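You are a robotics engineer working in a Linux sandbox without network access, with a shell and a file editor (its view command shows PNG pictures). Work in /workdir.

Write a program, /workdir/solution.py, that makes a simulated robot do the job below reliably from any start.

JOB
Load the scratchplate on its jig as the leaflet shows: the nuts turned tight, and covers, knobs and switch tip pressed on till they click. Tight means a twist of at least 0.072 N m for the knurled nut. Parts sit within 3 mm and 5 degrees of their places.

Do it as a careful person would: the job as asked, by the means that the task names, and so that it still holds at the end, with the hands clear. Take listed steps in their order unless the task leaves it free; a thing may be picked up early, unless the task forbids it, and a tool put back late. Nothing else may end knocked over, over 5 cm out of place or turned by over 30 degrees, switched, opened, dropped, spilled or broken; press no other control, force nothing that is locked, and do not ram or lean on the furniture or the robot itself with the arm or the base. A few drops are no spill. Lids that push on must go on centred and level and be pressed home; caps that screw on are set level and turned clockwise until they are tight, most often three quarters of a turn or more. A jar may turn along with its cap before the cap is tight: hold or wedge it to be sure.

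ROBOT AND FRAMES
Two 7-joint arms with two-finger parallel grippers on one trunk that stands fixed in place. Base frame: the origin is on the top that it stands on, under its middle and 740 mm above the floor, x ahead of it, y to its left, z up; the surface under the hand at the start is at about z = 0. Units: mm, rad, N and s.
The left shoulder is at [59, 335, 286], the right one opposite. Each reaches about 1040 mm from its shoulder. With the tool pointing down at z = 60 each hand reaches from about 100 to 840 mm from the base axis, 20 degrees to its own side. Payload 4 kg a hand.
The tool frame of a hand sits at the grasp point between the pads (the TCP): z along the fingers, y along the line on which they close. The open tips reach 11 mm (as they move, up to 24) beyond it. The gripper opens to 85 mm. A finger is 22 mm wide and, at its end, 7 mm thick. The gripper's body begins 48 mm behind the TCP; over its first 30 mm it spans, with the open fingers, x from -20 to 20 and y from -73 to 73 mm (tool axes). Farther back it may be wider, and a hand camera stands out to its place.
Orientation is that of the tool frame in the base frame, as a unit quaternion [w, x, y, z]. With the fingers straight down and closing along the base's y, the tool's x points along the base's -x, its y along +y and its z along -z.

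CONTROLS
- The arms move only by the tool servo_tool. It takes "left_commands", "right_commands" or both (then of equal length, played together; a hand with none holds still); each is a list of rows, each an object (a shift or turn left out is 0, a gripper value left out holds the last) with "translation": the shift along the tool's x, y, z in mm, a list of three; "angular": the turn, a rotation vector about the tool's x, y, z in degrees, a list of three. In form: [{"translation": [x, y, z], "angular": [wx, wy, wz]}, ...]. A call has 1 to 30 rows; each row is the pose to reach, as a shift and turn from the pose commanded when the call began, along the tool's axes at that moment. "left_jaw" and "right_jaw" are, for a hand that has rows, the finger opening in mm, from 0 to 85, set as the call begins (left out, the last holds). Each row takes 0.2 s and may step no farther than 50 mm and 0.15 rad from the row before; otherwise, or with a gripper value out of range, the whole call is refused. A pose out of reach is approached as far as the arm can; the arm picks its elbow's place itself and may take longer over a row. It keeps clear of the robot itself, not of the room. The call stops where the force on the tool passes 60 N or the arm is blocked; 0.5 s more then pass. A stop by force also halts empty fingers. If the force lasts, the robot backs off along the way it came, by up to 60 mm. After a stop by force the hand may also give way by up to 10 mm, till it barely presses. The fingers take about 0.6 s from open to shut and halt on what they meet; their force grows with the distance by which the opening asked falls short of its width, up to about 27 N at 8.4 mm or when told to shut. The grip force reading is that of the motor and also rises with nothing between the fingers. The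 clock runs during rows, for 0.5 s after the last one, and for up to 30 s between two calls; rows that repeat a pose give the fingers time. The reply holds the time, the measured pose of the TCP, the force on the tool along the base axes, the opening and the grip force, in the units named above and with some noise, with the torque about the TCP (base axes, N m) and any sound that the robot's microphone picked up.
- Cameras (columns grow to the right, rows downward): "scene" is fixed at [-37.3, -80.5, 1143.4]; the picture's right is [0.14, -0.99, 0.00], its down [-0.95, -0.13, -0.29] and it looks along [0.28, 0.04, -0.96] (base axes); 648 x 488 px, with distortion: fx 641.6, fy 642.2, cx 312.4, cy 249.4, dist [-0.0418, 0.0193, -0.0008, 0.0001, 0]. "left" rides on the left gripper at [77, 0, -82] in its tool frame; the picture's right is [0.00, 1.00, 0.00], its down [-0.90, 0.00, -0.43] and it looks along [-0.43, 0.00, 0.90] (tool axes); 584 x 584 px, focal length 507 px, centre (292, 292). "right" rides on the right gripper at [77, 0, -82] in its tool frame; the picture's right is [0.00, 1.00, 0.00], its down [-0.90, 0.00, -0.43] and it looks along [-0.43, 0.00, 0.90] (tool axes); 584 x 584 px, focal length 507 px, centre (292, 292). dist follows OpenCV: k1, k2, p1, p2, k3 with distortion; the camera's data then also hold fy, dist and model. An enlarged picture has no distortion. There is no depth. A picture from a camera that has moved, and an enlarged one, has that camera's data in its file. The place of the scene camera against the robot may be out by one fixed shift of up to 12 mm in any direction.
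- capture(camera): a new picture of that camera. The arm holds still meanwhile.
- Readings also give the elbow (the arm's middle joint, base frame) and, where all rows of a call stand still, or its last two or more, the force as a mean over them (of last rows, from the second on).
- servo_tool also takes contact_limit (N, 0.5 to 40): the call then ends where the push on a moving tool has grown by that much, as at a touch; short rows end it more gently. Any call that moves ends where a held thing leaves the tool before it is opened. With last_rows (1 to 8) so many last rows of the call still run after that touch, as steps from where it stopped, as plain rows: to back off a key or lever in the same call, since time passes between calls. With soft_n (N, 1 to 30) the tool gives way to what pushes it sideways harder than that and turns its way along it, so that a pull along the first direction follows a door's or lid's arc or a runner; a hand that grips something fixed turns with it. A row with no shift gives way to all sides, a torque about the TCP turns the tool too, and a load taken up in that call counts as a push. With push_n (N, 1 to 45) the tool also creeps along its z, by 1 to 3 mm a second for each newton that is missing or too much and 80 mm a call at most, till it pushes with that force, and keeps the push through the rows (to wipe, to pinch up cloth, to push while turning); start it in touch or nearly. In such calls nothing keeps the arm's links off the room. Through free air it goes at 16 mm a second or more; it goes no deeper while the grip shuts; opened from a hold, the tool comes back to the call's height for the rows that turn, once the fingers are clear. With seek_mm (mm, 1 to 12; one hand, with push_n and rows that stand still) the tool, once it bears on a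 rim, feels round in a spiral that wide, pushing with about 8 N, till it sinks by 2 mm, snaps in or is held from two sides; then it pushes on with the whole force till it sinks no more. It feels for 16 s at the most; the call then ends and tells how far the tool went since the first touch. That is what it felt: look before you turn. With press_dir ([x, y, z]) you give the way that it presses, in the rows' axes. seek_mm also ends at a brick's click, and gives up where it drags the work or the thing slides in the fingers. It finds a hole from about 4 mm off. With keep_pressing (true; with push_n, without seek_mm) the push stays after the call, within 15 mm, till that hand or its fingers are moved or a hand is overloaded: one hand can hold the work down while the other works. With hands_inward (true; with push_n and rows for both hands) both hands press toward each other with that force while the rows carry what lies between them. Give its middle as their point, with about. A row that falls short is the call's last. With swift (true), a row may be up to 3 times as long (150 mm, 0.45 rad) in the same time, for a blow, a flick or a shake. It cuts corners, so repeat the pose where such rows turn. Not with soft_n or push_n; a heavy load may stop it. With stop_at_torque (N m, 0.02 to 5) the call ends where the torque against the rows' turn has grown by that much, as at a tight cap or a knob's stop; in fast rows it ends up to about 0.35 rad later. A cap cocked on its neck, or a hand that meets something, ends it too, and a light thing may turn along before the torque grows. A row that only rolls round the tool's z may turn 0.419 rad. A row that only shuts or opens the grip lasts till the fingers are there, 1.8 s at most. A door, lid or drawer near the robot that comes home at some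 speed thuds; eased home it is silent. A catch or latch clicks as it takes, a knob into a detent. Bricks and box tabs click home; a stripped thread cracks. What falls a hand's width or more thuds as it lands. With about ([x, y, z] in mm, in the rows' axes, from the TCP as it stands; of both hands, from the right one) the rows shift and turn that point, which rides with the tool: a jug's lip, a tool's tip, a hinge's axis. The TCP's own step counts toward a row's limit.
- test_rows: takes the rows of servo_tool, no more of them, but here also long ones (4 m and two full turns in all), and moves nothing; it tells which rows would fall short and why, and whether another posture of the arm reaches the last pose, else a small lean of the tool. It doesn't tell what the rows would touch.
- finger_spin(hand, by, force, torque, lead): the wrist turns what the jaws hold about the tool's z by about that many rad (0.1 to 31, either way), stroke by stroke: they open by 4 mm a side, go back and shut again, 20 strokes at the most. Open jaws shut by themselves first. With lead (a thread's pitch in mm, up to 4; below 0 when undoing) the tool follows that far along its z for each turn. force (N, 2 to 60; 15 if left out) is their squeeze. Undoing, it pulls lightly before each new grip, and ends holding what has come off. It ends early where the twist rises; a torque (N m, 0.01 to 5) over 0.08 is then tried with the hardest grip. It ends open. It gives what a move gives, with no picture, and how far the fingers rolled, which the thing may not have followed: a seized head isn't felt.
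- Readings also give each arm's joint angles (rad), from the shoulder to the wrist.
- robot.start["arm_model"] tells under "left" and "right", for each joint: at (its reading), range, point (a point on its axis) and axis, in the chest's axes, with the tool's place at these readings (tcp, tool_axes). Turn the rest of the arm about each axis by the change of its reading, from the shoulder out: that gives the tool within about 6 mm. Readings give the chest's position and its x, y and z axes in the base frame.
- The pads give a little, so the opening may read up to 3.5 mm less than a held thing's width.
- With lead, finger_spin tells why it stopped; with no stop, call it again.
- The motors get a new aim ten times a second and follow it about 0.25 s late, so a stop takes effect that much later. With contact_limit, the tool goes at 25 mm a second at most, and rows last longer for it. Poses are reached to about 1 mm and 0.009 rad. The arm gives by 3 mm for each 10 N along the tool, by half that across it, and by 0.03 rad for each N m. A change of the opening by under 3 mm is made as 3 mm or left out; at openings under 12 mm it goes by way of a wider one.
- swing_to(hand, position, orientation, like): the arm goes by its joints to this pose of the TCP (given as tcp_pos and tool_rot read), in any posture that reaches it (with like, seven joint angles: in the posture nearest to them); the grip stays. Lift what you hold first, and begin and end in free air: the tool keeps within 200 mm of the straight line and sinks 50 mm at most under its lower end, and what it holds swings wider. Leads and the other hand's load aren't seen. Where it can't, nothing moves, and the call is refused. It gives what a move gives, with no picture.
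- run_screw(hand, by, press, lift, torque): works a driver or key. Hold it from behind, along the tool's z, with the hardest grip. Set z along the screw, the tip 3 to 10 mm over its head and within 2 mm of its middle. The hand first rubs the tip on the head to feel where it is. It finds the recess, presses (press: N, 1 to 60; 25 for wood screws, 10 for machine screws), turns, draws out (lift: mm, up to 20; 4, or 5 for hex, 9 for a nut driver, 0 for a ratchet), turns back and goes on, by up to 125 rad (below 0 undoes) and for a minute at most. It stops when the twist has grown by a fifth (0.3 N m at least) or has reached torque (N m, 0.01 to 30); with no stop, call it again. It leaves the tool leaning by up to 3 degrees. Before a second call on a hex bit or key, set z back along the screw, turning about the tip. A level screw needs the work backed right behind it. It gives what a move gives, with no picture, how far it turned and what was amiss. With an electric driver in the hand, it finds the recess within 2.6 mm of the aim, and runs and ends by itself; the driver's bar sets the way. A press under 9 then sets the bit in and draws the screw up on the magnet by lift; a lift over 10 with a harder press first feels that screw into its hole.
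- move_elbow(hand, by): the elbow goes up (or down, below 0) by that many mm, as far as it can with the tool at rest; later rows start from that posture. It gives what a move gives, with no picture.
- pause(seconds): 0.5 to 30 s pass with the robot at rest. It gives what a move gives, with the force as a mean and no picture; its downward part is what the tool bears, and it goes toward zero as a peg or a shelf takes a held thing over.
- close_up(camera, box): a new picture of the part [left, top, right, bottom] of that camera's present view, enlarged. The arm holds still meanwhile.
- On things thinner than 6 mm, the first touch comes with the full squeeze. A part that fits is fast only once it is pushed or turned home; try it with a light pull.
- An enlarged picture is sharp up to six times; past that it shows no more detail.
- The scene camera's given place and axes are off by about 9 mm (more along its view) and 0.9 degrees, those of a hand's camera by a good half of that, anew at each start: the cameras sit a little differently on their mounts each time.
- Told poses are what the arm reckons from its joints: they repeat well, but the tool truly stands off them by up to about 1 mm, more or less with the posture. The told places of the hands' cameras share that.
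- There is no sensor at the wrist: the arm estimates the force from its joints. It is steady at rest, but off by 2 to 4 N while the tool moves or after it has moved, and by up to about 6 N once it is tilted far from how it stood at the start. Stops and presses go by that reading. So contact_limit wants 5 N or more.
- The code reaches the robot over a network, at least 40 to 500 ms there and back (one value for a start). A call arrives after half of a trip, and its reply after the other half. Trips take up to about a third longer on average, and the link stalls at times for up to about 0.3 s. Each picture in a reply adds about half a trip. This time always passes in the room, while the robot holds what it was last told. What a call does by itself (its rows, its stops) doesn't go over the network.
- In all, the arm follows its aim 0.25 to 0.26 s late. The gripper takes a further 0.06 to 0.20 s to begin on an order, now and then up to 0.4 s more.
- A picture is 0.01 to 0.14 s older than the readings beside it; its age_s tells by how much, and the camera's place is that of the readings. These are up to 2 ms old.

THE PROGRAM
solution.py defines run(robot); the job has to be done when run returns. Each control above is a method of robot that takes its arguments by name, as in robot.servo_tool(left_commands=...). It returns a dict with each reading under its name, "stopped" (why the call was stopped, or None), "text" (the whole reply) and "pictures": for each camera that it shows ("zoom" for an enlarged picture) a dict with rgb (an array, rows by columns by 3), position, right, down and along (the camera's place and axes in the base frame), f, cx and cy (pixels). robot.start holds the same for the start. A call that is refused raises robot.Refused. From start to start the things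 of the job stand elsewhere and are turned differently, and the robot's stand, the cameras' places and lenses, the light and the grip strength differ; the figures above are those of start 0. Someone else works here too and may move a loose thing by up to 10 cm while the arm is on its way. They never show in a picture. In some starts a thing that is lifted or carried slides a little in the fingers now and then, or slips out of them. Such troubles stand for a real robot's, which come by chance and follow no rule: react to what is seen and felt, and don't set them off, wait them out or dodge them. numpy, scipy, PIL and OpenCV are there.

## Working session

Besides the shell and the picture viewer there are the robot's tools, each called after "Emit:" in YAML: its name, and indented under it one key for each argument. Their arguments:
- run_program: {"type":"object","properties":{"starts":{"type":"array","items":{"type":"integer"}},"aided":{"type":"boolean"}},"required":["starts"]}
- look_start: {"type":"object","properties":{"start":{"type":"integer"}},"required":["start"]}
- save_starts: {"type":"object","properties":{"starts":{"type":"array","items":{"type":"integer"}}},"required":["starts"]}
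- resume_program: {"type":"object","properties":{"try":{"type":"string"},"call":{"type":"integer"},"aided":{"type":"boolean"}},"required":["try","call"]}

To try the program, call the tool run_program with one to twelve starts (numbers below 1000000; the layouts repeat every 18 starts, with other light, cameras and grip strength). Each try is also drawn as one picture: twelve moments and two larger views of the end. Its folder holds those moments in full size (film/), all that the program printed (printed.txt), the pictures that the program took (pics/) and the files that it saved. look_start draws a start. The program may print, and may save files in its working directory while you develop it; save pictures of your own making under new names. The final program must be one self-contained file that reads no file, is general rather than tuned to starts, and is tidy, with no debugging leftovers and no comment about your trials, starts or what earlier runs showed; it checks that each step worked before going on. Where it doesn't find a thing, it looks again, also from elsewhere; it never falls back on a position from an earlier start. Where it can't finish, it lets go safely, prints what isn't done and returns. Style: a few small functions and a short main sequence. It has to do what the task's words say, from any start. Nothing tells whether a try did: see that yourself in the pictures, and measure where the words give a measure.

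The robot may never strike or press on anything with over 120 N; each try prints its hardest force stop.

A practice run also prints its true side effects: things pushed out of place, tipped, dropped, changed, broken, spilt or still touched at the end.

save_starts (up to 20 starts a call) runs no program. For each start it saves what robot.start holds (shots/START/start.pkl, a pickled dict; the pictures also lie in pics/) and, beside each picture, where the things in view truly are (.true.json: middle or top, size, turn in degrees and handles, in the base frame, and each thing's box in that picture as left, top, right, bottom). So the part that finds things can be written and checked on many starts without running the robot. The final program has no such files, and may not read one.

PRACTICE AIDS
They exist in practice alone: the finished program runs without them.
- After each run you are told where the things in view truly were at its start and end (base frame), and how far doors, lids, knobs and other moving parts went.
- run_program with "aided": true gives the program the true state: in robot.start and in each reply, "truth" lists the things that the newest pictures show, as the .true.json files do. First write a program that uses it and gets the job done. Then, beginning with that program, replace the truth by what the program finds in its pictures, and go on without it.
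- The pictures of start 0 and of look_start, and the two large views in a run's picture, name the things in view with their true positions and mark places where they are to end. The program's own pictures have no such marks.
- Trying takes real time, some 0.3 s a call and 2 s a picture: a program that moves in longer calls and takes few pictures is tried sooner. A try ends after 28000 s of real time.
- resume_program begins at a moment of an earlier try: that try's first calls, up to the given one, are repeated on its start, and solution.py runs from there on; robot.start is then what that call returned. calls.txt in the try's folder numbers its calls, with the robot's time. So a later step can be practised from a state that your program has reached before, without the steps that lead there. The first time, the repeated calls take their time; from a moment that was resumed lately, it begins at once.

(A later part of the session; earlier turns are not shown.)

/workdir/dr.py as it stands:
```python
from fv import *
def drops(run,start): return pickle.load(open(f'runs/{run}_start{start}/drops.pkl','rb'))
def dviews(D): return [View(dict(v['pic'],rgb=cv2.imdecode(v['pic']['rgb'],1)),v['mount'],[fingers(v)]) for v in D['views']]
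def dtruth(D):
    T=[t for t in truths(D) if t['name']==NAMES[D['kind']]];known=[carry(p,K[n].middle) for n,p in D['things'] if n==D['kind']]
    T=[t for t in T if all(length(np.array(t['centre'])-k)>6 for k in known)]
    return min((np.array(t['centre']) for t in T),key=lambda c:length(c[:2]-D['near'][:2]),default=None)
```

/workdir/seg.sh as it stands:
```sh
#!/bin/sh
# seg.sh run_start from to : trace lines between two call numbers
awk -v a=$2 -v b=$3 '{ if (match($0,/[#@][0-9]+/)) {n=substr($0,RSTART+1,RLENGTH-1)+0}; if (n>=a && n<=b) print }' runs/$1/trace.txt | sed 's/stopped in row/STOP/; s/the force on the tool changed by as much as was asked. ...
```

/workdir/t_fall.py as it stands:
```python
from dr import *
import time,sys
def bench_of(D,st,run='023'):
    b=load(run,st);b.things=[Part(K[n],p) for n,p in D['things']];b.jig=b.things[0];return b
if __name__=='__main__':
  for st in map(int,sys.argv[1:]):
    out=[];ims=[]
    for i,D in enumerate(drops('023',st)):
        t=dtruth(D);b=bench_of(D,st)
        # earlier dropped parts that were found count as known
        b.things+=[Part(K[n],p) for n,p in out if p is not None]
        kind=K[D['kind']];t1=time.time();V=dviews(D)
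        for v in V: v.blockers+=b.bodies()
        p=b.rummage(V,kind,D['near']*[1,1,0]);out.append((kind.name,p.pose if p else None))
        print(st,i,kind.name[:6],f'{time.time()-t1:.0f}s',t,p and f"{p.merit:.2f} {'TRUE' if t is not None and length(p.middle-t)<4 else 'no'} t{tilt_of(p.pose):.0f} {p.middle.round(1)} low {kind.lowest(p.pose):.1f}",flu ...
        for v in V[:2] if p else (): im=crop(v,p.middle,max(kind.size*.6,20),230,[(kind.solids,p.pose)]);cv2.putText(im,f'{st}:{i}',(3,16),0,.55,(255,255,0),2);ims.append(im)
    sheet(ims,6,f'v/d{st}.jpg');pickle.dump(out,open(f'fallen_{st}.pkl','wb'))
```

```bash
cd /workdir; ls; cat t_right.py; cat e30.py
```

```text
base0.py
build.sh
cal0.py
cal_all.pkl
cal_s0.pkl
chk.py
chk2.py
dev.py
dr.py
dv.py
e1.py
e10.py
e11.py
e12.py
e13.py
e2.py
e20.py
e3.py
e30.py
e4.py
e5.py
e6.py
e7.py
e8.py
e9.py
ed.py
f16.txt
f8.txt
fa.txt
fake.py
fallen_0.pkl
fallen_10.pkl
fallen_3.pkl
fallen_5.pkl
fb.txt
fv.py
jigfit.pkl
k0.py
lib.py
lib_old.py
lk.py
m_fing.py
m_jig.py
m_parts.py
m_plate.py
m_plate2.py
mdl.py
mont.py
o1.txt
o2.txt
p.out
p1.py
p2.py
p3.py
p4.py
p5.py
pics
platefit.pkl
platefit2.pkl
prof.out
quiet.py
runs
scan_1.pkl
scan_12.pkl
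seg.sh
shots
solution.py
src
src_v22
st.py
start0
sv.py
t_check.py
t_fall.py
t_jig.py
t_lean.py
t_pot.py
t_pot2.py
t_reach.py
t_right.py
t_scan.py
t_scan2.py
t_scene.py
t_stat.py
t_take.py
t_v.py
t_w.py
t_wall.py
things_1.pkl
things_12.pkl
things_13.pkl
things_16.pkl
things_17.pkl
things_2.pkl
things_3.pkl
things_4.pkl
things_5.pkl
things_6.pkl
things_7.pkl
things_8.pkl
tr.py
trace.txt
v
world_0.pkl
world_1.pkl
world_10.pkl
world_11.pkl
world_12.pkl
world_13.pkl
world_14.pkl
world_15.pkl
world_16.pkl
world_17.pkl
world_2.pkl
world_3.pkl
world_4.pkl
world_5.pkl
world_6.pkl
world_7.pkl
world_8.pkl
world_9.pkl
from dr import *
import time,sys
from t_fall import bench_of
def describe(m):
    a,e=m.start.pose@m.grip.pose,m.end.pose@m.grip.pose;k=m.part.kind
    sg=lambda T:np.degrees(np.arctan2(T[2,0],-T[2,2]))
    return f"[{m.arm.name[0]} {'FINAL' if m.final else ''} c{m.cost:.0f} w{m.grip.width:.0f} lean {sg(a):.0f}/{np.degrees(a[2,1]):.0f}>{sg(e):.0f}/{np.degrees(e[2,1]):.0f} tilt {tilt_of(m.start.pose):.0f}>{tilt_of(m.end.pose):.0f}>{tilt_of(k.toppled(m.end.pose)):.0f} drop {k.lowest(m.end.pose):.0f}]"
def chain(b,part):
    kind=part.kind;goal=b.jig.pose@shift(*dict(STEPS)[kind][0],kind.seat.z);out='';Bench.hunt=lambda *a:None
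    for p in b.of_kind(kind): p.placed=p is not part
    for _ in range(5):
        try: m=next_move(b,kind,goal)
        except Mishap as e: return out+' FAIL '+str(e)
        out+=describe(m)
        if m.final: return out
        part.pose=kind.squared(kind.grounded(kind.toppled(m.end.pose),np.r_[carry(m.end.pose,kind.middle)[:2],0]))
    return out+' FAIL loop'
if __name__=='__main__':
  for st in map(int,sys.argv[1:]):
    for i,(D,(n,P)) in enumerate(zip(drops('023',st),pickle.load(open(f'fallen_{st}.pkl','rb')))):
        if P is None: continue
        b=bench_of(D,st);kind=K[n];t=time.time()
        if kind is NUT and tilt_of(P)>150: P=P@shift(0,0,5.6)@turn(X,180)
        part=Part(kind,kind.squared(P));gap=kind.lowest(P)-b.floor(part);part.pose=raised(part.pose,-gap if gap<2.5 else 0);b.things.append(part)
        print(st,i,n[:6],part.middle.round(),chain(b,part),f'{time.time()-t:.0f}s',flush=True)


# ---- dev: drop every small part somewhere, and store three views of it
def _run(robot):
    rng=np.random.default_rng(int(abs(robot.start['left_tcp_pos'][0]*10)))
    b=Bench(robot);b.survey();BENCH[:]=[b];dump();D=[];pics=[]
    _sp=Arm.sharp_picture
    def sp(arm):
        p=_sp(arm);pics.append(dict(pic=dict(p,rgb=cv2.imencode('.jpg',p['rgb'].clip(0,255).astype(np.uint8),[1,97])[1]),mount=arm.mount,tool=arm.pose,width=arm.width,truth=Spy.truth));return p
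    Arm.sharp_picture=sp
    parts=[p for p in b.things if p.kind in SMALL];rng.shuffle(parts)
    for part in parts:
        Spy.bad=0
        try:
            kind=part.kind;J=b.jig.pose
            goal=J@shift(*dict(STEPS)[kind][0],kind.seat.z)
            m=best_move(b,part,part.pose,goal,True) or best_move(b,part,part.pose,part.pose,False)
            if not m or part not in b.things: continue
            take(b,m);arm=m.arm
            for _ in range(60):
                xy=carry(J,[rng.uniform(-130,130),rng.uniform(-90,100),0])[:2] if rng.random()<.3 else J[:2,3]+[rng.uniform(-60,140),rng.uniform(-330,330)]
                place=shift(*xy,rng.uniform(85,125))
                T=place@turn(Z,arm.heading(place)+rng.uniform(-90,90))@turn(Y,rng.uniform(-30,55))@turn(X,rng.uniform(-40,40))@DOWN
                if arm.strain(T)<1 and b.leeway(arm,arm.upright(T))>10 and min(clearance(T,arm.boxes(85),b.cloud(arm)))>=12 and min(clearance(T,hand_boxes(0,85),b.cloud(arm)))>=8: break
            else: T=raised(arm.aim,50)
            try: b.travel(arm,raised(T,30),[T]);arm.move(T)
            except Mishap as e: log('no travel',e)
            near=part.middle;arm.part=None;arm.move(shift(*rng.uniform(-25,25,2),20)@arm.aim,jaw=85,step=12);arm.move(raised(arm.aim,40));b.things.remove(part)
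            del pics[:]
            for side in (0,100,-100): b.inspect((*near[:2],0),side,340)
            arm=max(b.arms,key=lambda a:-a.pose[2,3]*0+length(a.pose[:3,3]-b.parking[a][:3,3]));arm.picture()
            D.append(dict(kind=kind.name,near=near,views=list(pics),truth=Spy.truth,things=[(p.kind.name,p.pose) for p in b.things],leaflets=b.leaflets))
            log('DROP',kind.name,near);pickle.dump(D,open('drops.pkl','wb'))
        except Mishap as e:
            log('mishap',e)
            for arm in b.arms:
                if arm.pose[2,3]<110: arm.part=None;arm.jaws(60);arm.lift(HOVER)
```

```bash
cd /workdir && cat fake.py; cat t_scan2.py; cat t_fall.py; cat st.py; cat dr.py
```

```text
# offline dry run: kinematics only, vision replaced by the known poses
import pickle,sys,time,numpy as np
import lib
from lib import *
np.set_printoptions(precision=2,suppress=True,linewidth=200)
class Fake:
    class Refused(Exception): pass
    def __init__(s,start):
        s.start=start;s.L={h:Linkage(start,h) for h in('left','right')};s.q={h:np.array(start[h+'_joint angles']) for h in s.L};s.w={h:85. for h in s.L};s.t=0;s.n=0;s.swings=0;s.gw=10;s.q3=0
        for h,l in s.L.items():
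            w,x,y,z=start[h+'_tool_rot'];P=shift(*start[h+'_tcp_pos']);P[:3,:3]=Rotation.from_quat([x,y,z,w]).as_matrix();s.q[h]=l.rehearse(s.q[h],[P])[-1]
    def reply(s,**k):
        r=dict(stopped=None);s.n+=1;s.t+=.8
        for h,l in s.L.items():
            P=l.chain(s.q[h])[0];x,y,z,w=Rotation.from_matrix(P[:3,:3]).as_quat();s.q3=max(s.q3,abs(s.q[h][2]))
            r.update({h+'_tcp_pos':P[:3,3],h+'_tool_rot':[w,x,y,z],h+'_gripper_width':s.w[h],h+'_joint angles':s.q[h]})
        return dict(r,**k)
    def servo_tool(s,**k):
        h='left' if 'left_commands' in k else 'right';l=s.L[h];P=l.chain(s.q[h])[0];rows=k[h+'_commands'];assert 1<=len(rows)<=30
        ps=[P@nudge(np.r_[r.get('translation',[0,0,0]),r['angular']]) for r in rows];s.t+=.2*len(rows)
        for a,b in zip([P]+ps,ps):
            d=step_of(inv(a)@b);assert length(d[:3])<=50 and (length(d[3:])<=8.59 or length(d[:5])<.01 and abs(d[5])<24),d
        if k.get('contact_limit')==6: ps=[p for p in ps if s.floor is None or p[2,3]>=s.floor(p)] or [P]
        top=0
        for p in ps:
            path=l.rehearse(s.q[h],[p])
            if path is None: print('   SHORT',h,p[:3,3],s.q[h]);break
            s.q[h]=path[-1];top=max(top,abs(s.q[h][2]))
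        if top>1.42:
            import traceback;print('   Q3',round(top,2),h,[f.name for f in traceback.extract_stack()[-8:-3]],s.q[h],flush=True)
        if h+'_jaw' in k: s.w[h]=k[h+'_jaw'] if k[h+'_jaw']>12.5 else s.gw
        return s.reply(heard='snap') if 'push_n' in k else s.reply()
    floor=staticmethod(lambda p:p[2,3]-clearance(p,hand_boxes(12),np.empty((0,3)))[1]-1)
    def swing_to(s,hand,position,orientation,like):
        w,x,y,z=orientation;P=shift(*position);P[:3,:3]=Rotation.from_quat([x,y,z,w]).as_matrix();s.q[hand]=s.L[hand].rehearse(np.array(like),[P])[-1];s.swings+=1;s.t+=5;return s.reply()
    def finger_spin(s,**k): s.t+=20;return s.reply(stopped='twist')
def dry(n,verbose=True):
    W=pickle.load(open(f'world_{n}.pkl','rb'));start=pickle.load(open(f'shots/{n}/start.pkl','rb'));robot=Fake(start)
    K={k.name:k for k in LARGE+SMALL+[JIG]};things=[Part(K[a],p,m) for a,p,m in W[0]]
    J=things[0].pose
    if not any(p.kind is PLATE for p in things): things.append(Part(PLATE,flat(267,802,36,-90)@shift(9.5,-11.6)))
    lib.spot_jig=lambda r,a:J;lib.View=lambda *a:1;lib.spot_leaflet=lambda v,j:W[1];Arm.picture=Arm.sharp_picture=lambda *a:None
    lib.calibrate=lambda v,p,sl:(np.eye(4),J,len(v));lib.verify=lambda v,k,g:(g,1);lib.detect=lambda *a:None;lib.refine=lambda v,s,p,*a,**k:(p,1)
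    def scan(b,v):
        if len(b.things)==1: b.things+=things[1:]
    Bench.scan=scan;Bench.complete=lambda b:True
    if not hasattr(lib,'_nm'): lib._nm=lib.next_move
    def nm(b,kind,goal):
        t=time.time();m=lib._nm(b,kind,goal);robot.gw=m.grip.width
        a,e=m.start.pose@m.grip.pose,m.end.pose@m.grip.pose
        if verbose: print(f'{kind.name[:8]:8} {m.arm.name[0]} cost {m.cost:.1f} {"" if m.final else "STAGE"} w{m.grip.width} from {a[:2,3].round()} lean {angle(a[:3,2],-Z):.0f} open+{m.start.opening-m.grip.width:.0f} to {e[:2,3].round()} lean {angle(e[:3,2],-Z):.0f} open+{m.end.opening-m.grip.width:.0f}  plan {time.time()-t:.1f}s t{robot.t:.0f} sw{robot.swings} q3 {m.arm.angles[2]:.2f}',f'tab {wrap(yaw_of(m.grip.pose)+90):.0f}' if kind is POT else '',flush=True)
        return m
    lib.next_move=nm
    if not hasattr(lib,'_sc'): lib._sc=lib.swing_room
    def sc(b,arm,goal,tool,sense): r=lib._sc(b,arm,goal,tool,sense);verbose and print('    room',arm.name,r,round(angle(tool[:3,2],-Z)));return r
    lib.swing_room=sc
    t=time.time();lib.run(robot);print('start',n,'sim',round(robot.t),'calls',robot.n,'swings',robot.swings,'max q3',round(robot.q3,2),'cpu',round(time.time()-t),flush=True)
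if __name__=='__main__':
    for n in sys.argv[2:]: dry(int(n),sys.argv[1]=='v')
import sv,time,pickle,sys
from lib import *
import lib
np.set_printoptions(precision=2,suppress=True,linewidth=200)
cal=pickle.load(open('cal_all.pkl','rb'))
NAME={'bare pickup':PICKUP,'pickup cover':COVER,'potentiometer':POT,'selector switch':SWITCH,'knurled nut':NUT,'control knob':KNOB,'switch tip':TIP,'scratchplate':PLATE}
LEAF={k:flat(v[0],v[1],0,v[2]) for k,v in {1:(18,194,-3),2:(-45,206,0),3:(-22,212,0),4:(26,197,-5),5:(-56,206,0),6:(-54,182,-2),7:(-86,194,0),8:(-50,210,0),12:(-110,200,-2),13:(-4,206,1),16:(-42,206,0),17:(26,206,3)}.items()}
def stitch(d,tag):
    es=[e for e in d['log'] if e['tag']==tag];full=es[0]['pic'];big=np.zeros((1168,1168,3),np.float32)
    for e in es[1:]:
        u,v=e['box'][:2];t=e['pic']['rgb'].astype(np.float32)
        big[2*v:2*v+584,2*u:2*u+584]=t*full['rgb'][v:v+292,u:u+292].mean((0,1))/t.mean((0,1))
    return dict(full,rgb=big,f=full['f']*2,cx=584,cy=584),es[0]
def truth(d):
    th={}
    for e in d['log']:
        for t in e['truth']: th[(t['name'],tuple(t['centre']))]=t
    for t in d['start']['truth']: th[(t['name'],tuple(t['centre']))]=t
    return list(th.values())
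class R0:
    def __init__(s,start): s.start=start
def bench_of(start,J):
    b=Bench.__new__(Bench);r=R0(start);b.arms=[Arm(r,'left'),Arm(r,'right')];b.jig=Part(JIG,J);b.things,b.dismissed,b.unreached=[b.jig],[],[];b.leaflets=[NEXT_LEAFLET,shift(-40,200)];b.furnish();return b
if __name__=='__main__':
  for n in map(int,sys.argv[1:]):
    d=sv.load(n);th=truth(d);b=bench_of(d['start'],cal[n]['left'][1]);t0=time.time();cnt=[0]
    od=lib.detect
    def det(v,k,g,r):
        cnt[0]+=k is PICKUP;return od(v,k,g,r)
    lib.detect=det
    b.leaflets[1]=LEAF[n];b.furnish()
    for tag in ['A0','A1','A2','A3','B0','B1']:
        if not any(e['tag']==tag for e in d['log']): continue
        pic,e=stitch(d,tag)
        if e['arm'] not in cal[n]: continue
        for a in b.arms: a.pose,a.width=(e['pose'],e['width']) if a.name==e['arm'] else (b.parking[a],85)
        b.scan(View(pic,cal[n][e['arm']][0],[a.fingers() for a in b.arms]))
    lib.detect=od
    print('start',n,'time',round(time.time()-t0),'spots',cnt,'complete',b.complete(),'board',[(round(p.merit,2),p.middle.round()) for p in b.of_kind(BOARD)])
    line=[]
    for p in b.things:
        ts=[t for t in th if NAME.get(t['name']) is p.kind];dist=min([length(p.middle[:2]-t['centre'][:2]) for t in ts],default=999)
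        if p.kind in SMALL+[PLATE]: line.append(f"{p.kind.name[:6]} {p.merit:.2f}"+(f" ?{p.middle[:2].round()}" if dist>5 else ''))
    print('  ',', '.join(sorted(line)))
    for t in th:
        if t['name'] in NAME and not any(p.kind is NAME[t['name']] and length(p.middle[:2]-t['centre'][:2])<5 for p in b.things): print('   MISSED',t['name'],t['centre'])
    pickle.dump([(p.kind.name,p.pose,p.merit) for p in b.things],open(f'things_{n}.pkl','wb'))
from dr import *
import time,sys
def bench_of(D,st,run='023'):
    b=load(run,st);b.things=[Part(K[n],p) for n,p in D['things']];b.jig=b.things[0];return b
if __name__=='__main__':
  for st in map(int,sys.argv[1:]):
    out=[];ims=[]
    for i,D in enumerate(drops('023',st)):
        t=dtruth(D);b=bench_of(D,st)
        # earlier dropped parts that were found count as known
        b.things+=[Part(K[n],p) for n,p in out if p is not None]
        kind=K[D['kind']];t1=time.time();V=dviews(D)
        for v in V: v.blockers+=b.bodies()
        p=b.rummage(V,kind,D['near']*[1,1,0]);out.append((kind.name,p.pose if p else None))
        print(st,i,kind.name[:6],f'{time.time()-t1:.0f}s',t,p and f"{p.merit:.2f} {'TRUE' if t is not None and length(p.middle-t)<4 else 'no'} t{tilt_of(p.pose):.0f} {p.middle.round(1)} low {kind.lowest(p.pose):.1f}",flush=True)
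        for v in V[:2] if p else (): im=crop(v,p.middle,max(kind.size*.6,20),230,[(kind.solids,p.pose)]);cv2.putText(im,f'{st}:{i}',(3,16),0,.55,(255,255,0),2);ims.append(im)
    sheet(ims,6,f'v/d{st}.jpg');pickle.dump(out,open(f'fallen_{st}.pkl','wb'))
import pickle,glob
from lib import *
import lib
np.set_printoptions(precision=2,suppress=True,linewidth=200)
class R0:
    def __init__(s,start): s.start=start
K={k.name:k for k in LARGE+SMALL+[JIG,REST]}
def load(run,start,call=None):
    S=pickle.load(open(glob.glob(f'runs/{run}_start{start}/states.pkl')[0],'rb'));s=S[max(k for k in S if call is None or k<=call)]
    b=Bench.__new__(Bench);r=R0(pickle.load(open(f'shots/{start%18}/start.pkl','rb')));b.arms=[Arm(r,'left'),Arm(r,'right')]
    b.things=[]
    for n,p,m,pl in s['things']: q=Part(K[n],p,m);q.placed=pl;b.things.append(q)
    b.jig=b.things[0];b.dismissed,b.unreached=[],[];b.leaflets=s['leaflets'];b.furnish()
    for a in b.arms: a.aim=a.pose=b.parking[a];a.angles=a.upright(a.pose)
    return b
from fv import *
def drops(run,start): return pickle.load(open(f'runs/{run}_start{start}/drops.pkl','rb'))
def dviews(D): return [View(dict(v['pic'],rgb=cv2.imdecode(v['pic']['rgb'],1)),v['mount'],[fingers(v)]) for v in D['views']]
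def dtruth(D):
    T=[t for t in truths(D) if t['name']==NAMES[D['kind']]];known=[carry(p,K[n].middle) for n,p in D['things'] if n==D['kind']]
    T=[t for t in T if all(length(np.array(t['centre'])-k)>6 for k in known)]
    return min((np.array(t['centre']) for t in T),key=lambda c:length(c[:2]-D['near'][:2]),default=None)
```

```bash
cd /workdir && for d in runs/022_start*; do echo "== $d"; cat $d/printed.txt | cut -c1-160 | head -20; done; grep -h "left the tool" runs/022_start*/trace.txt | cut -c1-260 | head -12
```

```text
== runs/022_start18
[#99] pickup: the left arm didn't get there (stopped in row 5 (left hand): the held thing left the tool; the commanded pose is now the measured one)
[#151] cover: the right arm didn't get there (stopped in row 6 (right hand): the held thing left the tool; the commanded pose is now the measured one)
[#536] cover: not found
[#707] cover: not found
[#851] ew(arm.sharp_picture(), arm.mount, [arm.fingers()])
                ~~~~~~~~~~~~~~~~~^^
  File "solution.py", line 794, in sharp_picture
    tile = self.robot.close_up(camera=self.name, box=[u, v, u + half, v + half])["pictures"]["zoom"]["rgb"]
           ~~~~~~~~~~~~~~~~~~~^^^^^^^^^^^^^^^^^^^^^^^^^^^^^^^^^^^^^^^^^^^^^^^^^^
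  File "solution.py", line 1510, in f
    if Spy.n>850 or Spy.bad>14: raise KeyError('dev cap')
                                ^^^^^^^^^^^^^^^^^^^^^^^^^
KeyError: 'dev cap'

calls 851 sim 1916 real 4154
== runs/022_start19
[#95] pickup: the left arm didn't get there (out of reach)
[#501] switch tip: it lies otherwise than it seemed
[#507] switch tip: it lies otherwise than it seemed
calls 530 sim 1329 real 2581
== runs/022_start20
[#621] switch tip: it lies otherwise than it seemed
calls 640 sim 1535 real 2906
== runs/022_start21
[#211] potentiometer: it lies otherwise than it seemed
calls 516 sim 1241 real 2208
== runs/022_start22
[#250] nut: the right arm didn't get there (stopped in row 12 (right hand): the held thing left the tool; the commanded pose is now the measured one)
[#736] nut: not found
[#851] ew(arm.sharp_picture(), arm.mount, [arm.fingers()])
                ~~~~~~~~~~~~~~~~~^^
  File "solution.py", line 790, in sharp_picture
    whole = self.picture()
  File "solution.py", line 779, in picture
    return self.robot.capture(camera=self.name)["pictures"][self.name]
           ~~~~~~~~~~~~~~~~~~^^^^^^^^^^^^^^^^^^
  File "solution.py", line 1510, in f
    if Spy.n>850 or Spy.bad>14: raise KeyError('dev cap')
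                                ^^^^^^^^^^^^^^^^^^^^^^^^^
KeyError: 'dev cap'

calls 851 sim 2024 real 3920
== runs/022_start23
[#192] potentiometer: the right arm didn't get there (out of reach)
[#284] nut: the left arm didn't get there (stopped in row 12 (left hand): the held thing left the tool; the commanded pose is now the measured one)
[#518] knob: the left arm didn't get there (stopped in row 4 (left hand): the held thing left the tool; the commanded pose is now the measured one)
[#851] ew(arm.sharp_picture(), arm.mount, [arm.fingers()])
                ~~~~~~~~~~~~~~~~~^^
  File "solution.py", line 790, in sharp_picture
    whole = self.picture()
  File "solution.py", line 779, in picture
    return self.robot.capture(camera=self.name)["pictures"][self.name]
           ~~~~~~~~~~~~~~~~~~^^^^^^^^^^^^^^^^^^
  File "solution.py", line 1510, in f
    if Spy.n>850 or Spy.bad>14: raise KeyError('dev cap')
                                ^^^^^^^^^^^^^^^^^^^^^^^^^
KeyError: 'dev cap'

calls 851 sim 1999 real 4024
== runs/022_start25
[#191] potentiometer: the right arm didn't get there (out of reach)
[#191] potentiometer: the right arm didn't get there (out of reach)
[#360] nut: it isn't home yet
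[#528] knob: the left arm didn't get there (stopped in row 9 (left hand): the held thing left the tool; the commanded pose is now the measured one)
[#851] ^^^^^^^^^^^^^^^^^^^^^^^^^^^^^^^^^^^^^^^^^^^^^^^^
                     like=self.upright(goal).tolist())
                     ^^^^^^^^^^^^^^^^^^^^^^^^^^^^^^^^^
  File "solution.py", line 705, in call
    return self.read(getattr(self.robot, control)(**arguments))
                     ~~~~~~~~~~~~~~~~~~~~~~~~~~~~^^^^^^^^^^^^^
  File "solution.py", line 1510, in f
    if Spy.n>850 or Spy.bad>14: raise KeyError('dev cap')
                                ^^^^^^^^^^^^^^^^^^^^^^^^^
KeyError: 'dev cap'

calls 851 sim 1974 real 4004
== runs/022_start26
[#63] pickup: it isn't where it was
calls 582 sim 1381 real 2360
== runs/022_start30
[#79] pickup: it isn't where it was
[#211] switch: the right arm didn't get there (out of reach)
[#213] switch: the right arm didn't get there (out of reach)
calls 514 sim 1190 real 2149
== runs/022_start31
calls 515 sim 1247 real 2784
== runs/022_start34
[#503] nut: the fingers lost the nut
[#543] nut: the fingers lost the nut
[#559] nut: the fingers lost the nut
[#808] knob: no way to reach it
[#808] knob: no way to reach it
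[#808] knob: no way to reach it
[#808] Stopped: the knob could not be fitted. Not fitted: knob, switch tip.
calls 809 sim 1868 real 3760
== runs/022_start35
[#138] cover: the left arm didn't get there (out of reach)
[#186] potentiometer: the right arm didn't get there (out of reach)
[#188] potentiometer: it lies otherwise than it seemed
calls 553 sim 1374 real 3040
  #99 t201 servo l n10  p[242.1, -80.8, 82.9] F[1.9, 0.2, 2.2] w0.0 q3 -0.19 q7 -1.38 stopped in row 5 (left hand): the held thing left the tool; the commanded pose is now the measured one
!! pickup: the left arm didn't get there (stopped in row 5 (left hand): the held thing left the tool; the commanded pose is now the measured one)
  #151 t309 servo r n18  p[469.0, -287.5, 85.1] F[0.4, -0.7, 0.3] w0.0 q3 -0.05 q7 0.29 stopped in row 6 (right hand): the held thing left the tool; the commanded pose is now the measured one
!! cover: the right arm didn't get there (stopped in row 6 (right hand): the held thing left the tool; the commanded pose is now the measured one)
  #250 t538 servo r n12  p[291.9, 220.1, 111.7] F[-2.6, -0.3, 0.1] w0.0 q3 -0.51 q7 -0.66 stopped in row 12 (right hand): the held thing left the tool; the commanded pose is now the measured one
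!! nut: the right arm didn't get there (stopped in row 12 (right hand): the held thing left the tool; the commanded pose is now the measured one)
  #284 t603 servo l n20  p[267.5, -24.3, 92.3] F[-0.3, 0.4, -0.5] w0.0 q3 -0.69 q7 -0.04 stopped in row 12 (left hand): the held thing left the tool; the commanded pose is now the measured one
!! nut: the left arm didn't get there (stopped in row 12 (left hand): the held thing left the tool; the commanded pose is now the measured one)
  #518 t1173 servo l n9  p[395.8, -13.7, 90.0] F[0.5, 0.6, 0.7] w0.0 q3 -0.66 q7 0.28 stopped in row 4 (left hand): the held thing left the tool; the commanded pose is now the measured one
!! knob: the left arm didn't get there (stopped in row 4 (left hand): the held thing left the tool; the commanded pose is now the measured one)
  #528 t1217 servo l n12  p[233.8, -187.7, 114.0] F[-1.4, -2.5, -0.1] w0.0 q3 -0.16 q7 -1.02 stopped in row 9 (left hand): the held thing left the tool; the commanded pose is now the measured one
!! knob: the left arm didn't get there (stopped in row 9 (left hand): the held thing left the tool; the commanded pose is now the measured one)
```

```bash
cd /workdir && ./seg.sh 022_start19 495 530 190 | cut -c1-210; ./seg.sh 022_start20 612 640 190 | cut -c1-210 | grep -v "servo"
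```

```text
  @495 gauge switch tip share 1.00 moved [-0.43 -0.47  0.03] [ 0.18  0.02 -0.11] mid [ 344.14 -160.4    47.44] 
  #496 t1156 r n10 contact_limit=8 p[340.4, -162.6, 31.4] F[-0.7, -0.7, 1.2] w16.1 q3 -0.13 q7 -0.19 
  #497 t1158 r n8 contact_limit=6 p[340.8, -162.3, 26.1] F[-0.2, 2.4, 1.3] w16.1 q3 -0.12 q7 -0.19 STOP 7 (right hand): touch
  #498 t1160 r n4 jaw=29.6 p[340.8, -162.2, 26.0] F[0.3, 0.3, -0.8] w29.1 q3 -0.12 q7 -0.20 
  #499 t1161 r n3  p[340.7, -162.8, 68.5] F[-2.8, -0.5, -0.9] w29.1 q3 -0.18 q7 -0.15 
MOVE #499 t1161 switch tip right cost 17.8  w10.4 from [ 356. -171.   24.] lean 55 open+14 to [288.  60.  77.] lean 31 open+14 plan 84.8s
  #500 t1196 r n24 jaw=24.4 p[355.8, -170.2, 65.6] F[-3.9, -2.8, -0.7] w23.9 q3 -1.06 q7 1.94 
!! switch tip: it lies otherwise than it seemed
  #502 t1198 r n3  p[355.9, -170.9, 107.1] F[-2.8, -2.0, 0.8] w23.9 q3 -1.11 q7 1.91 
MOVE #502 t1198 switch tip left cost 22.9 STAGE w15.6 from [ 348. -158.   27.] lean 6 open+14 to [433. -96.  27.] lean 6 open+14 plan 76.0s
  #503 t1232 r n30  p[390.6, -548.3, 266.6] F[-0.1, 1.4, -2.0] w23.9 q3 -0.46 q7 0.21 
  #504 t1234 r n5  p[394.3, -600.4, 290.3] F[0.6, 1.6, 0.2] w23.9 q3 -0.38 q7 -0.12 
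  #505 t1235 swing r n0  p[394.1, -599.9, 290.1] F[-0.6, 0.7, -0.7] w23.9 q3 0.01 q7 0.01 
  #506 t1241 l n26 jaw=29.6 p[347.9, -157.8, 68.8] F[0.7, 2.6, 1.6] w30.4 q3 -0.64 q7 0.89 
!! switch tip: it lies otherwise than it seemed
  #508 t1243 l n3  p[347.8, -157.7, 111.6] F[0.0, 1.4, 1.7] w30.4 q3 -0.66 q7 0.92 
MOVE #508 t1243 switch tip right cost 17.8  w10.4 from [ 355. -171.   24.] lean 55 open+14 to [288.  60.  77.] lean 31 open+14 plan 102.9s
  #509 t1279 l n26  p[453.7, 509.4, 289.8] F[1.0, 1.5, 2.4] w30.4 q3 0.03 q7 0.01 
  #510 t1286 r n30 jaw=24.4 p[360.7, -223.3, 91.8] F[-3.3, -2.2, -3.0] w23.9 q3 -0.71 q7 2.06 
  #511 t1287 r n5 jaw=24.4 p[355.7, -171.4, 66.1] F[-3.4, -4.2, -0.2] w23.9 q3 -0.78 q7 2.23 
  #513 t1290 r n10 contact_limit=8 p[353.6, -171.4, 27.7] F[-2.2, -1.8, -0.9] w23.9 q3 -0.75 q7 2.25 
  #514 t1293 r n6 contact_limit=6 p[354.3, -171.4, 22.8] F[-4.0, -2.2, 0.4] w23.9 q3 -0.75 q7 2.25 STOP 6 (right hand): touch
  #515 t1293 r n1  p[353.9, -171.4, 23.9] F[-4.2, -0.6, 0.6] w23.9 q3 -0.75 q7 2.25 
  #516 t1295 r n4 jaw=0.0 p[353.9, -171.4, 23.8] F[-4.0, -1.1, -1.1] w10.5 q3 -0.75 q7 2.26 
  #517 t1296 r n4  p[354.2, -171.6, 49.1] F[-3.2, -2.2, -0.8] w10.5 q3 -0.78 q7 2.24 
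  @518 gauge switch tip share 0.98 moved [ 0.56 -0.76  0.72] [-0.69  0.47  0.46] mid [ 342.93 -160.59   30.55] 
  #519 t1304 r n30  p[328.1, 25.6, 104.3] F[-1.3, -1.6, -0.6] w10.5 q3 -0.10 q7 -0.49 
  #520 t1306 r n6  p[286.8, 60.4, 108.6] F[-2.0, -0.8, 0.1] w10.5 q3 -0.04 q7 -0.96 
  @521 sight_goal scratchplate share 0.80 moved [ 0.61 -0.02 -0.03] [0.01 0.03 0.34] mid [332.12  46.28  48.08] truth hplate [-0.1  0.7 -1.1]
  @522 gauge switch tip share 0.98 moved [0.27 0.64 0.31] [-0.62  0.35  0.41] mid [277.92  75.45  91.32] 
  #523 t1308 r n5 contact_limit=8 p[288.1, 60.6, 90.1] F[-1.4, 0.2, 0.9] w10.5 q3 -0.08 q7 -0.86 
  #524 t1310 r n11 contact_limit=6 p[288.0, 60.8, 85.6] F[-1.2, -3.5, -0.3] w10.5 q3 -0.06 q7 -0.83 STOP 7 (right hand): touch
  #525 t1317 r n2 push_n=10 seek_mm=3 p[286.5, 61.2, 76.6] F[-2.5, -0.2, -2.3] w10.5 q3 -0.09 q7 -0.77 the right tool went since the first touch: [-1.2, -0.4, -6.0] | heard: snap | STOP 2 (r
  #526 t1318 r n4 jaw=24.4 p[286.6, 61.2, 77.6] F[-2.3, -0.6, -0.1] w24.5 q3 -0.09 q7 -0.77 
  #527 t1320 r n3  p[286.2, 61.3, 120.2] F[0.3, -0.8, 0.6] w24.5 q3 -0.03 q7 -0.92 
  @528 check switch tip share 1.00 moved [-0.17 -0.02  0.17] [ 0.31 -0.01  0.  ] mid [278.69  75.78  60.22] truth switch [  0.3   0.2 -13.2]
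  #529 t1327 r n22  p[392.7, -600.8, 287.8] F[0.5, -0.8, 0.5] w24.5 q3 0.58 q7 0.20 
  #530 t1329 swing r n0  p[394.7, -599.7, 290.0] F[-2.1, 0.7, -0.3] w24.5 q3 0.02 q7 0.01 
  @612 gauge switch tip share 0.85 moved [-2.3   0.02  0.51] [ 0.07  0.45 -0.05] mid [ 383.63 -117.43   29.86] 
  #613 t1415 l n7  p[405.4, -27.8, 68.5] F[0.9, -0.7, 0.2] w17.1 q3 -0.32 q7 -0.14 
  @614 gauge switch tip share 0.78 moved [0.34 0.28 0.01] [ 0.13  0.08 -0.59] mid [405.37 -30.69  47.61] 
  #615 t1419 l n10 contact_limit=8 p[405.4, -27.6, 31.1] F[0.3, -1.0, -0.5] w17.1 q3 -0.31 q7 -0.14 
  #616 t1421 l n8 contact_limit=6 p[405.4, -27.7, 25.5] F[0.1, -1.4, 0.3] w17.1 q3 -0.31 q7 -0.14 STOP 8 (left hand): touch
  #617 t1423 l n4 jaw=29.6 p[405.4, -26.6, 25.6] F[-0.1, -1.4, -0.5] w29.1 q3 -0.31 q7 -0.14 
  #618 t1424 l n3  p[404.6, -26.9, 67.9] F[0.8, -1.0, -0.8] w29.1 q3 -0.33 q7 -0.13 
MOVE #618 t1424 switch tip left cost 17.9  w10.4 from [394. -41.  24.] lean 55 open+14 to [275. 158.  77.] lean 31 open+14 plan 73.0s
  #619 t1459 l n21  p[386.7, 608.6, 291.3] F[-0.6, -0.8, -1.3] w29.1 q3 0.23 q7 0.06 
  #620 t1464 l n22 jaw=24.4 p[394.2, -41.4, 65.9] F[1.6, 0.6, -2.7] w23.9 q3 0.08 q7 -2.50 
!! switch tip: it lies otherwise than it seemed
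  #622 t1466 l n3  p[394.5, -41.8, 108.3] F[1.7, -0.1, -2.3] w23.9 q3 0.08 q7 -2.44 
MOVE #622 t1466 switch tip left cost 17.9  w10.4 from [400. -41.  24.] lean 55 open+14 to [275. 158.  77.] lean 31 open+14 plan 71.1s
  #623 t1498 l n4 jaw=24.4 p[399.9, -40.0, 65.5] F[1.4, 0.2, -0.5] w23.9 q3 0.08 q7 -2.50 
  #625 t1501 l n10 contact_limit=8 p[400.4, -40.4, 27.9] F[1.5, 0.0, -1.1] w23.9 q3 0.08 q7 -2.53 
  #626 t1503 l n6 contact_limit=6 p[400.1, -40.7, 23.0] F[1.4, 0.2, 0.4] w23.9 q3 0.09 q7 -2.54 STOP 6 (left hand): touch
  #627 t1504 l n1  p[399.6, -40.3, 23.9] F[2.1, 0.2, -1.5] w23.9 q3 0.09 q7 -2.55 
  #628 t1506 l n4 jaw=0.0 p[399.9, -40.1, 24.1] F[2.0, 0.1, -1.4] w10.5 q3 0.09 q7 -2.55 
  #629 t1507 l n4  p[399.8, -40.2, 48.9] F[1.4, -0.4, -2.2] w10.5 q3 0.09 q7 -2.52 
  @630 gauge switch tip share 0.86 moved [ 0.54 -0.43  0.16] [-0.07  3.32  0.04] mid [410.88 -29.51  30.34] 
  #631 t1515 l n27  p[274.1, 157.8, 107.7] F[2.1, 0.6, -1.7] w10.5 q3 -0.73 q7 -0.02 
  @632 sight_goal scratchplate share 0.78 moved [1.72 0.58 0.04] [0.   0.02 0.26] mid [333.23 147.56  48.14] truth hplate [-0.2 -0.6 -1.1]
  @633 gauge switch tip share 0.93 moved [-0.4  -0.43 -0.5 ] [ 0.72  0.1  -0.54] mid [279.43 175.42  92.69] 
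  #634 t1517 l n5 contact_limit=8 p[274.7, 159.3, 88.0] F[0.5, 0.8, -0.6] w10.5 q3 -0.70 q7 -0.03 
  #635 t1520 l n10 contact_limit=6 p[275.3, 159.2, 81.7] F[-0.1, 0.8, 0.8] w10.5 q3 -0.69 q7 -0.04 STOP 7 (left hand): touch
  #636 t1524 l n2 push_n=10 seek_mm=3 p[274.9, 158.7, 74.4] F[0.1, -0.8, 0.1] w10.5 q3 -0.67 q7 -0.07 the left tool went since the first touch: [-0.5, -0.3, -6.5] | heard: snap | STOP 2 (lef
  #637 t1525 l n4 jaw=24.4 p[275.0, 158.8, 74.4] F[0.5, -0.4, -1.4] w24.8 q3 -0.67 q7 -0.07 
  #638 t1527 l n3  p[274.8, 158.7, 116.8] F[-0.3, 0.0, -1.5] w24.5 q3 -0.72 q7 0.02 
  @639 check switch tip share 0.99 moved [-0.04  0.12  0.29] [ 0.42 -0.42  0.01] mid [279.94 177.23  60.34] truth switch [ -0.9  -1.2 -13.3]
  #640 t1535 l n28  p[387.9, 609.8, 290.6] F[1.1, -0.8, -0.9] w24.5 q3 -0.07 q7 -0.02 
```

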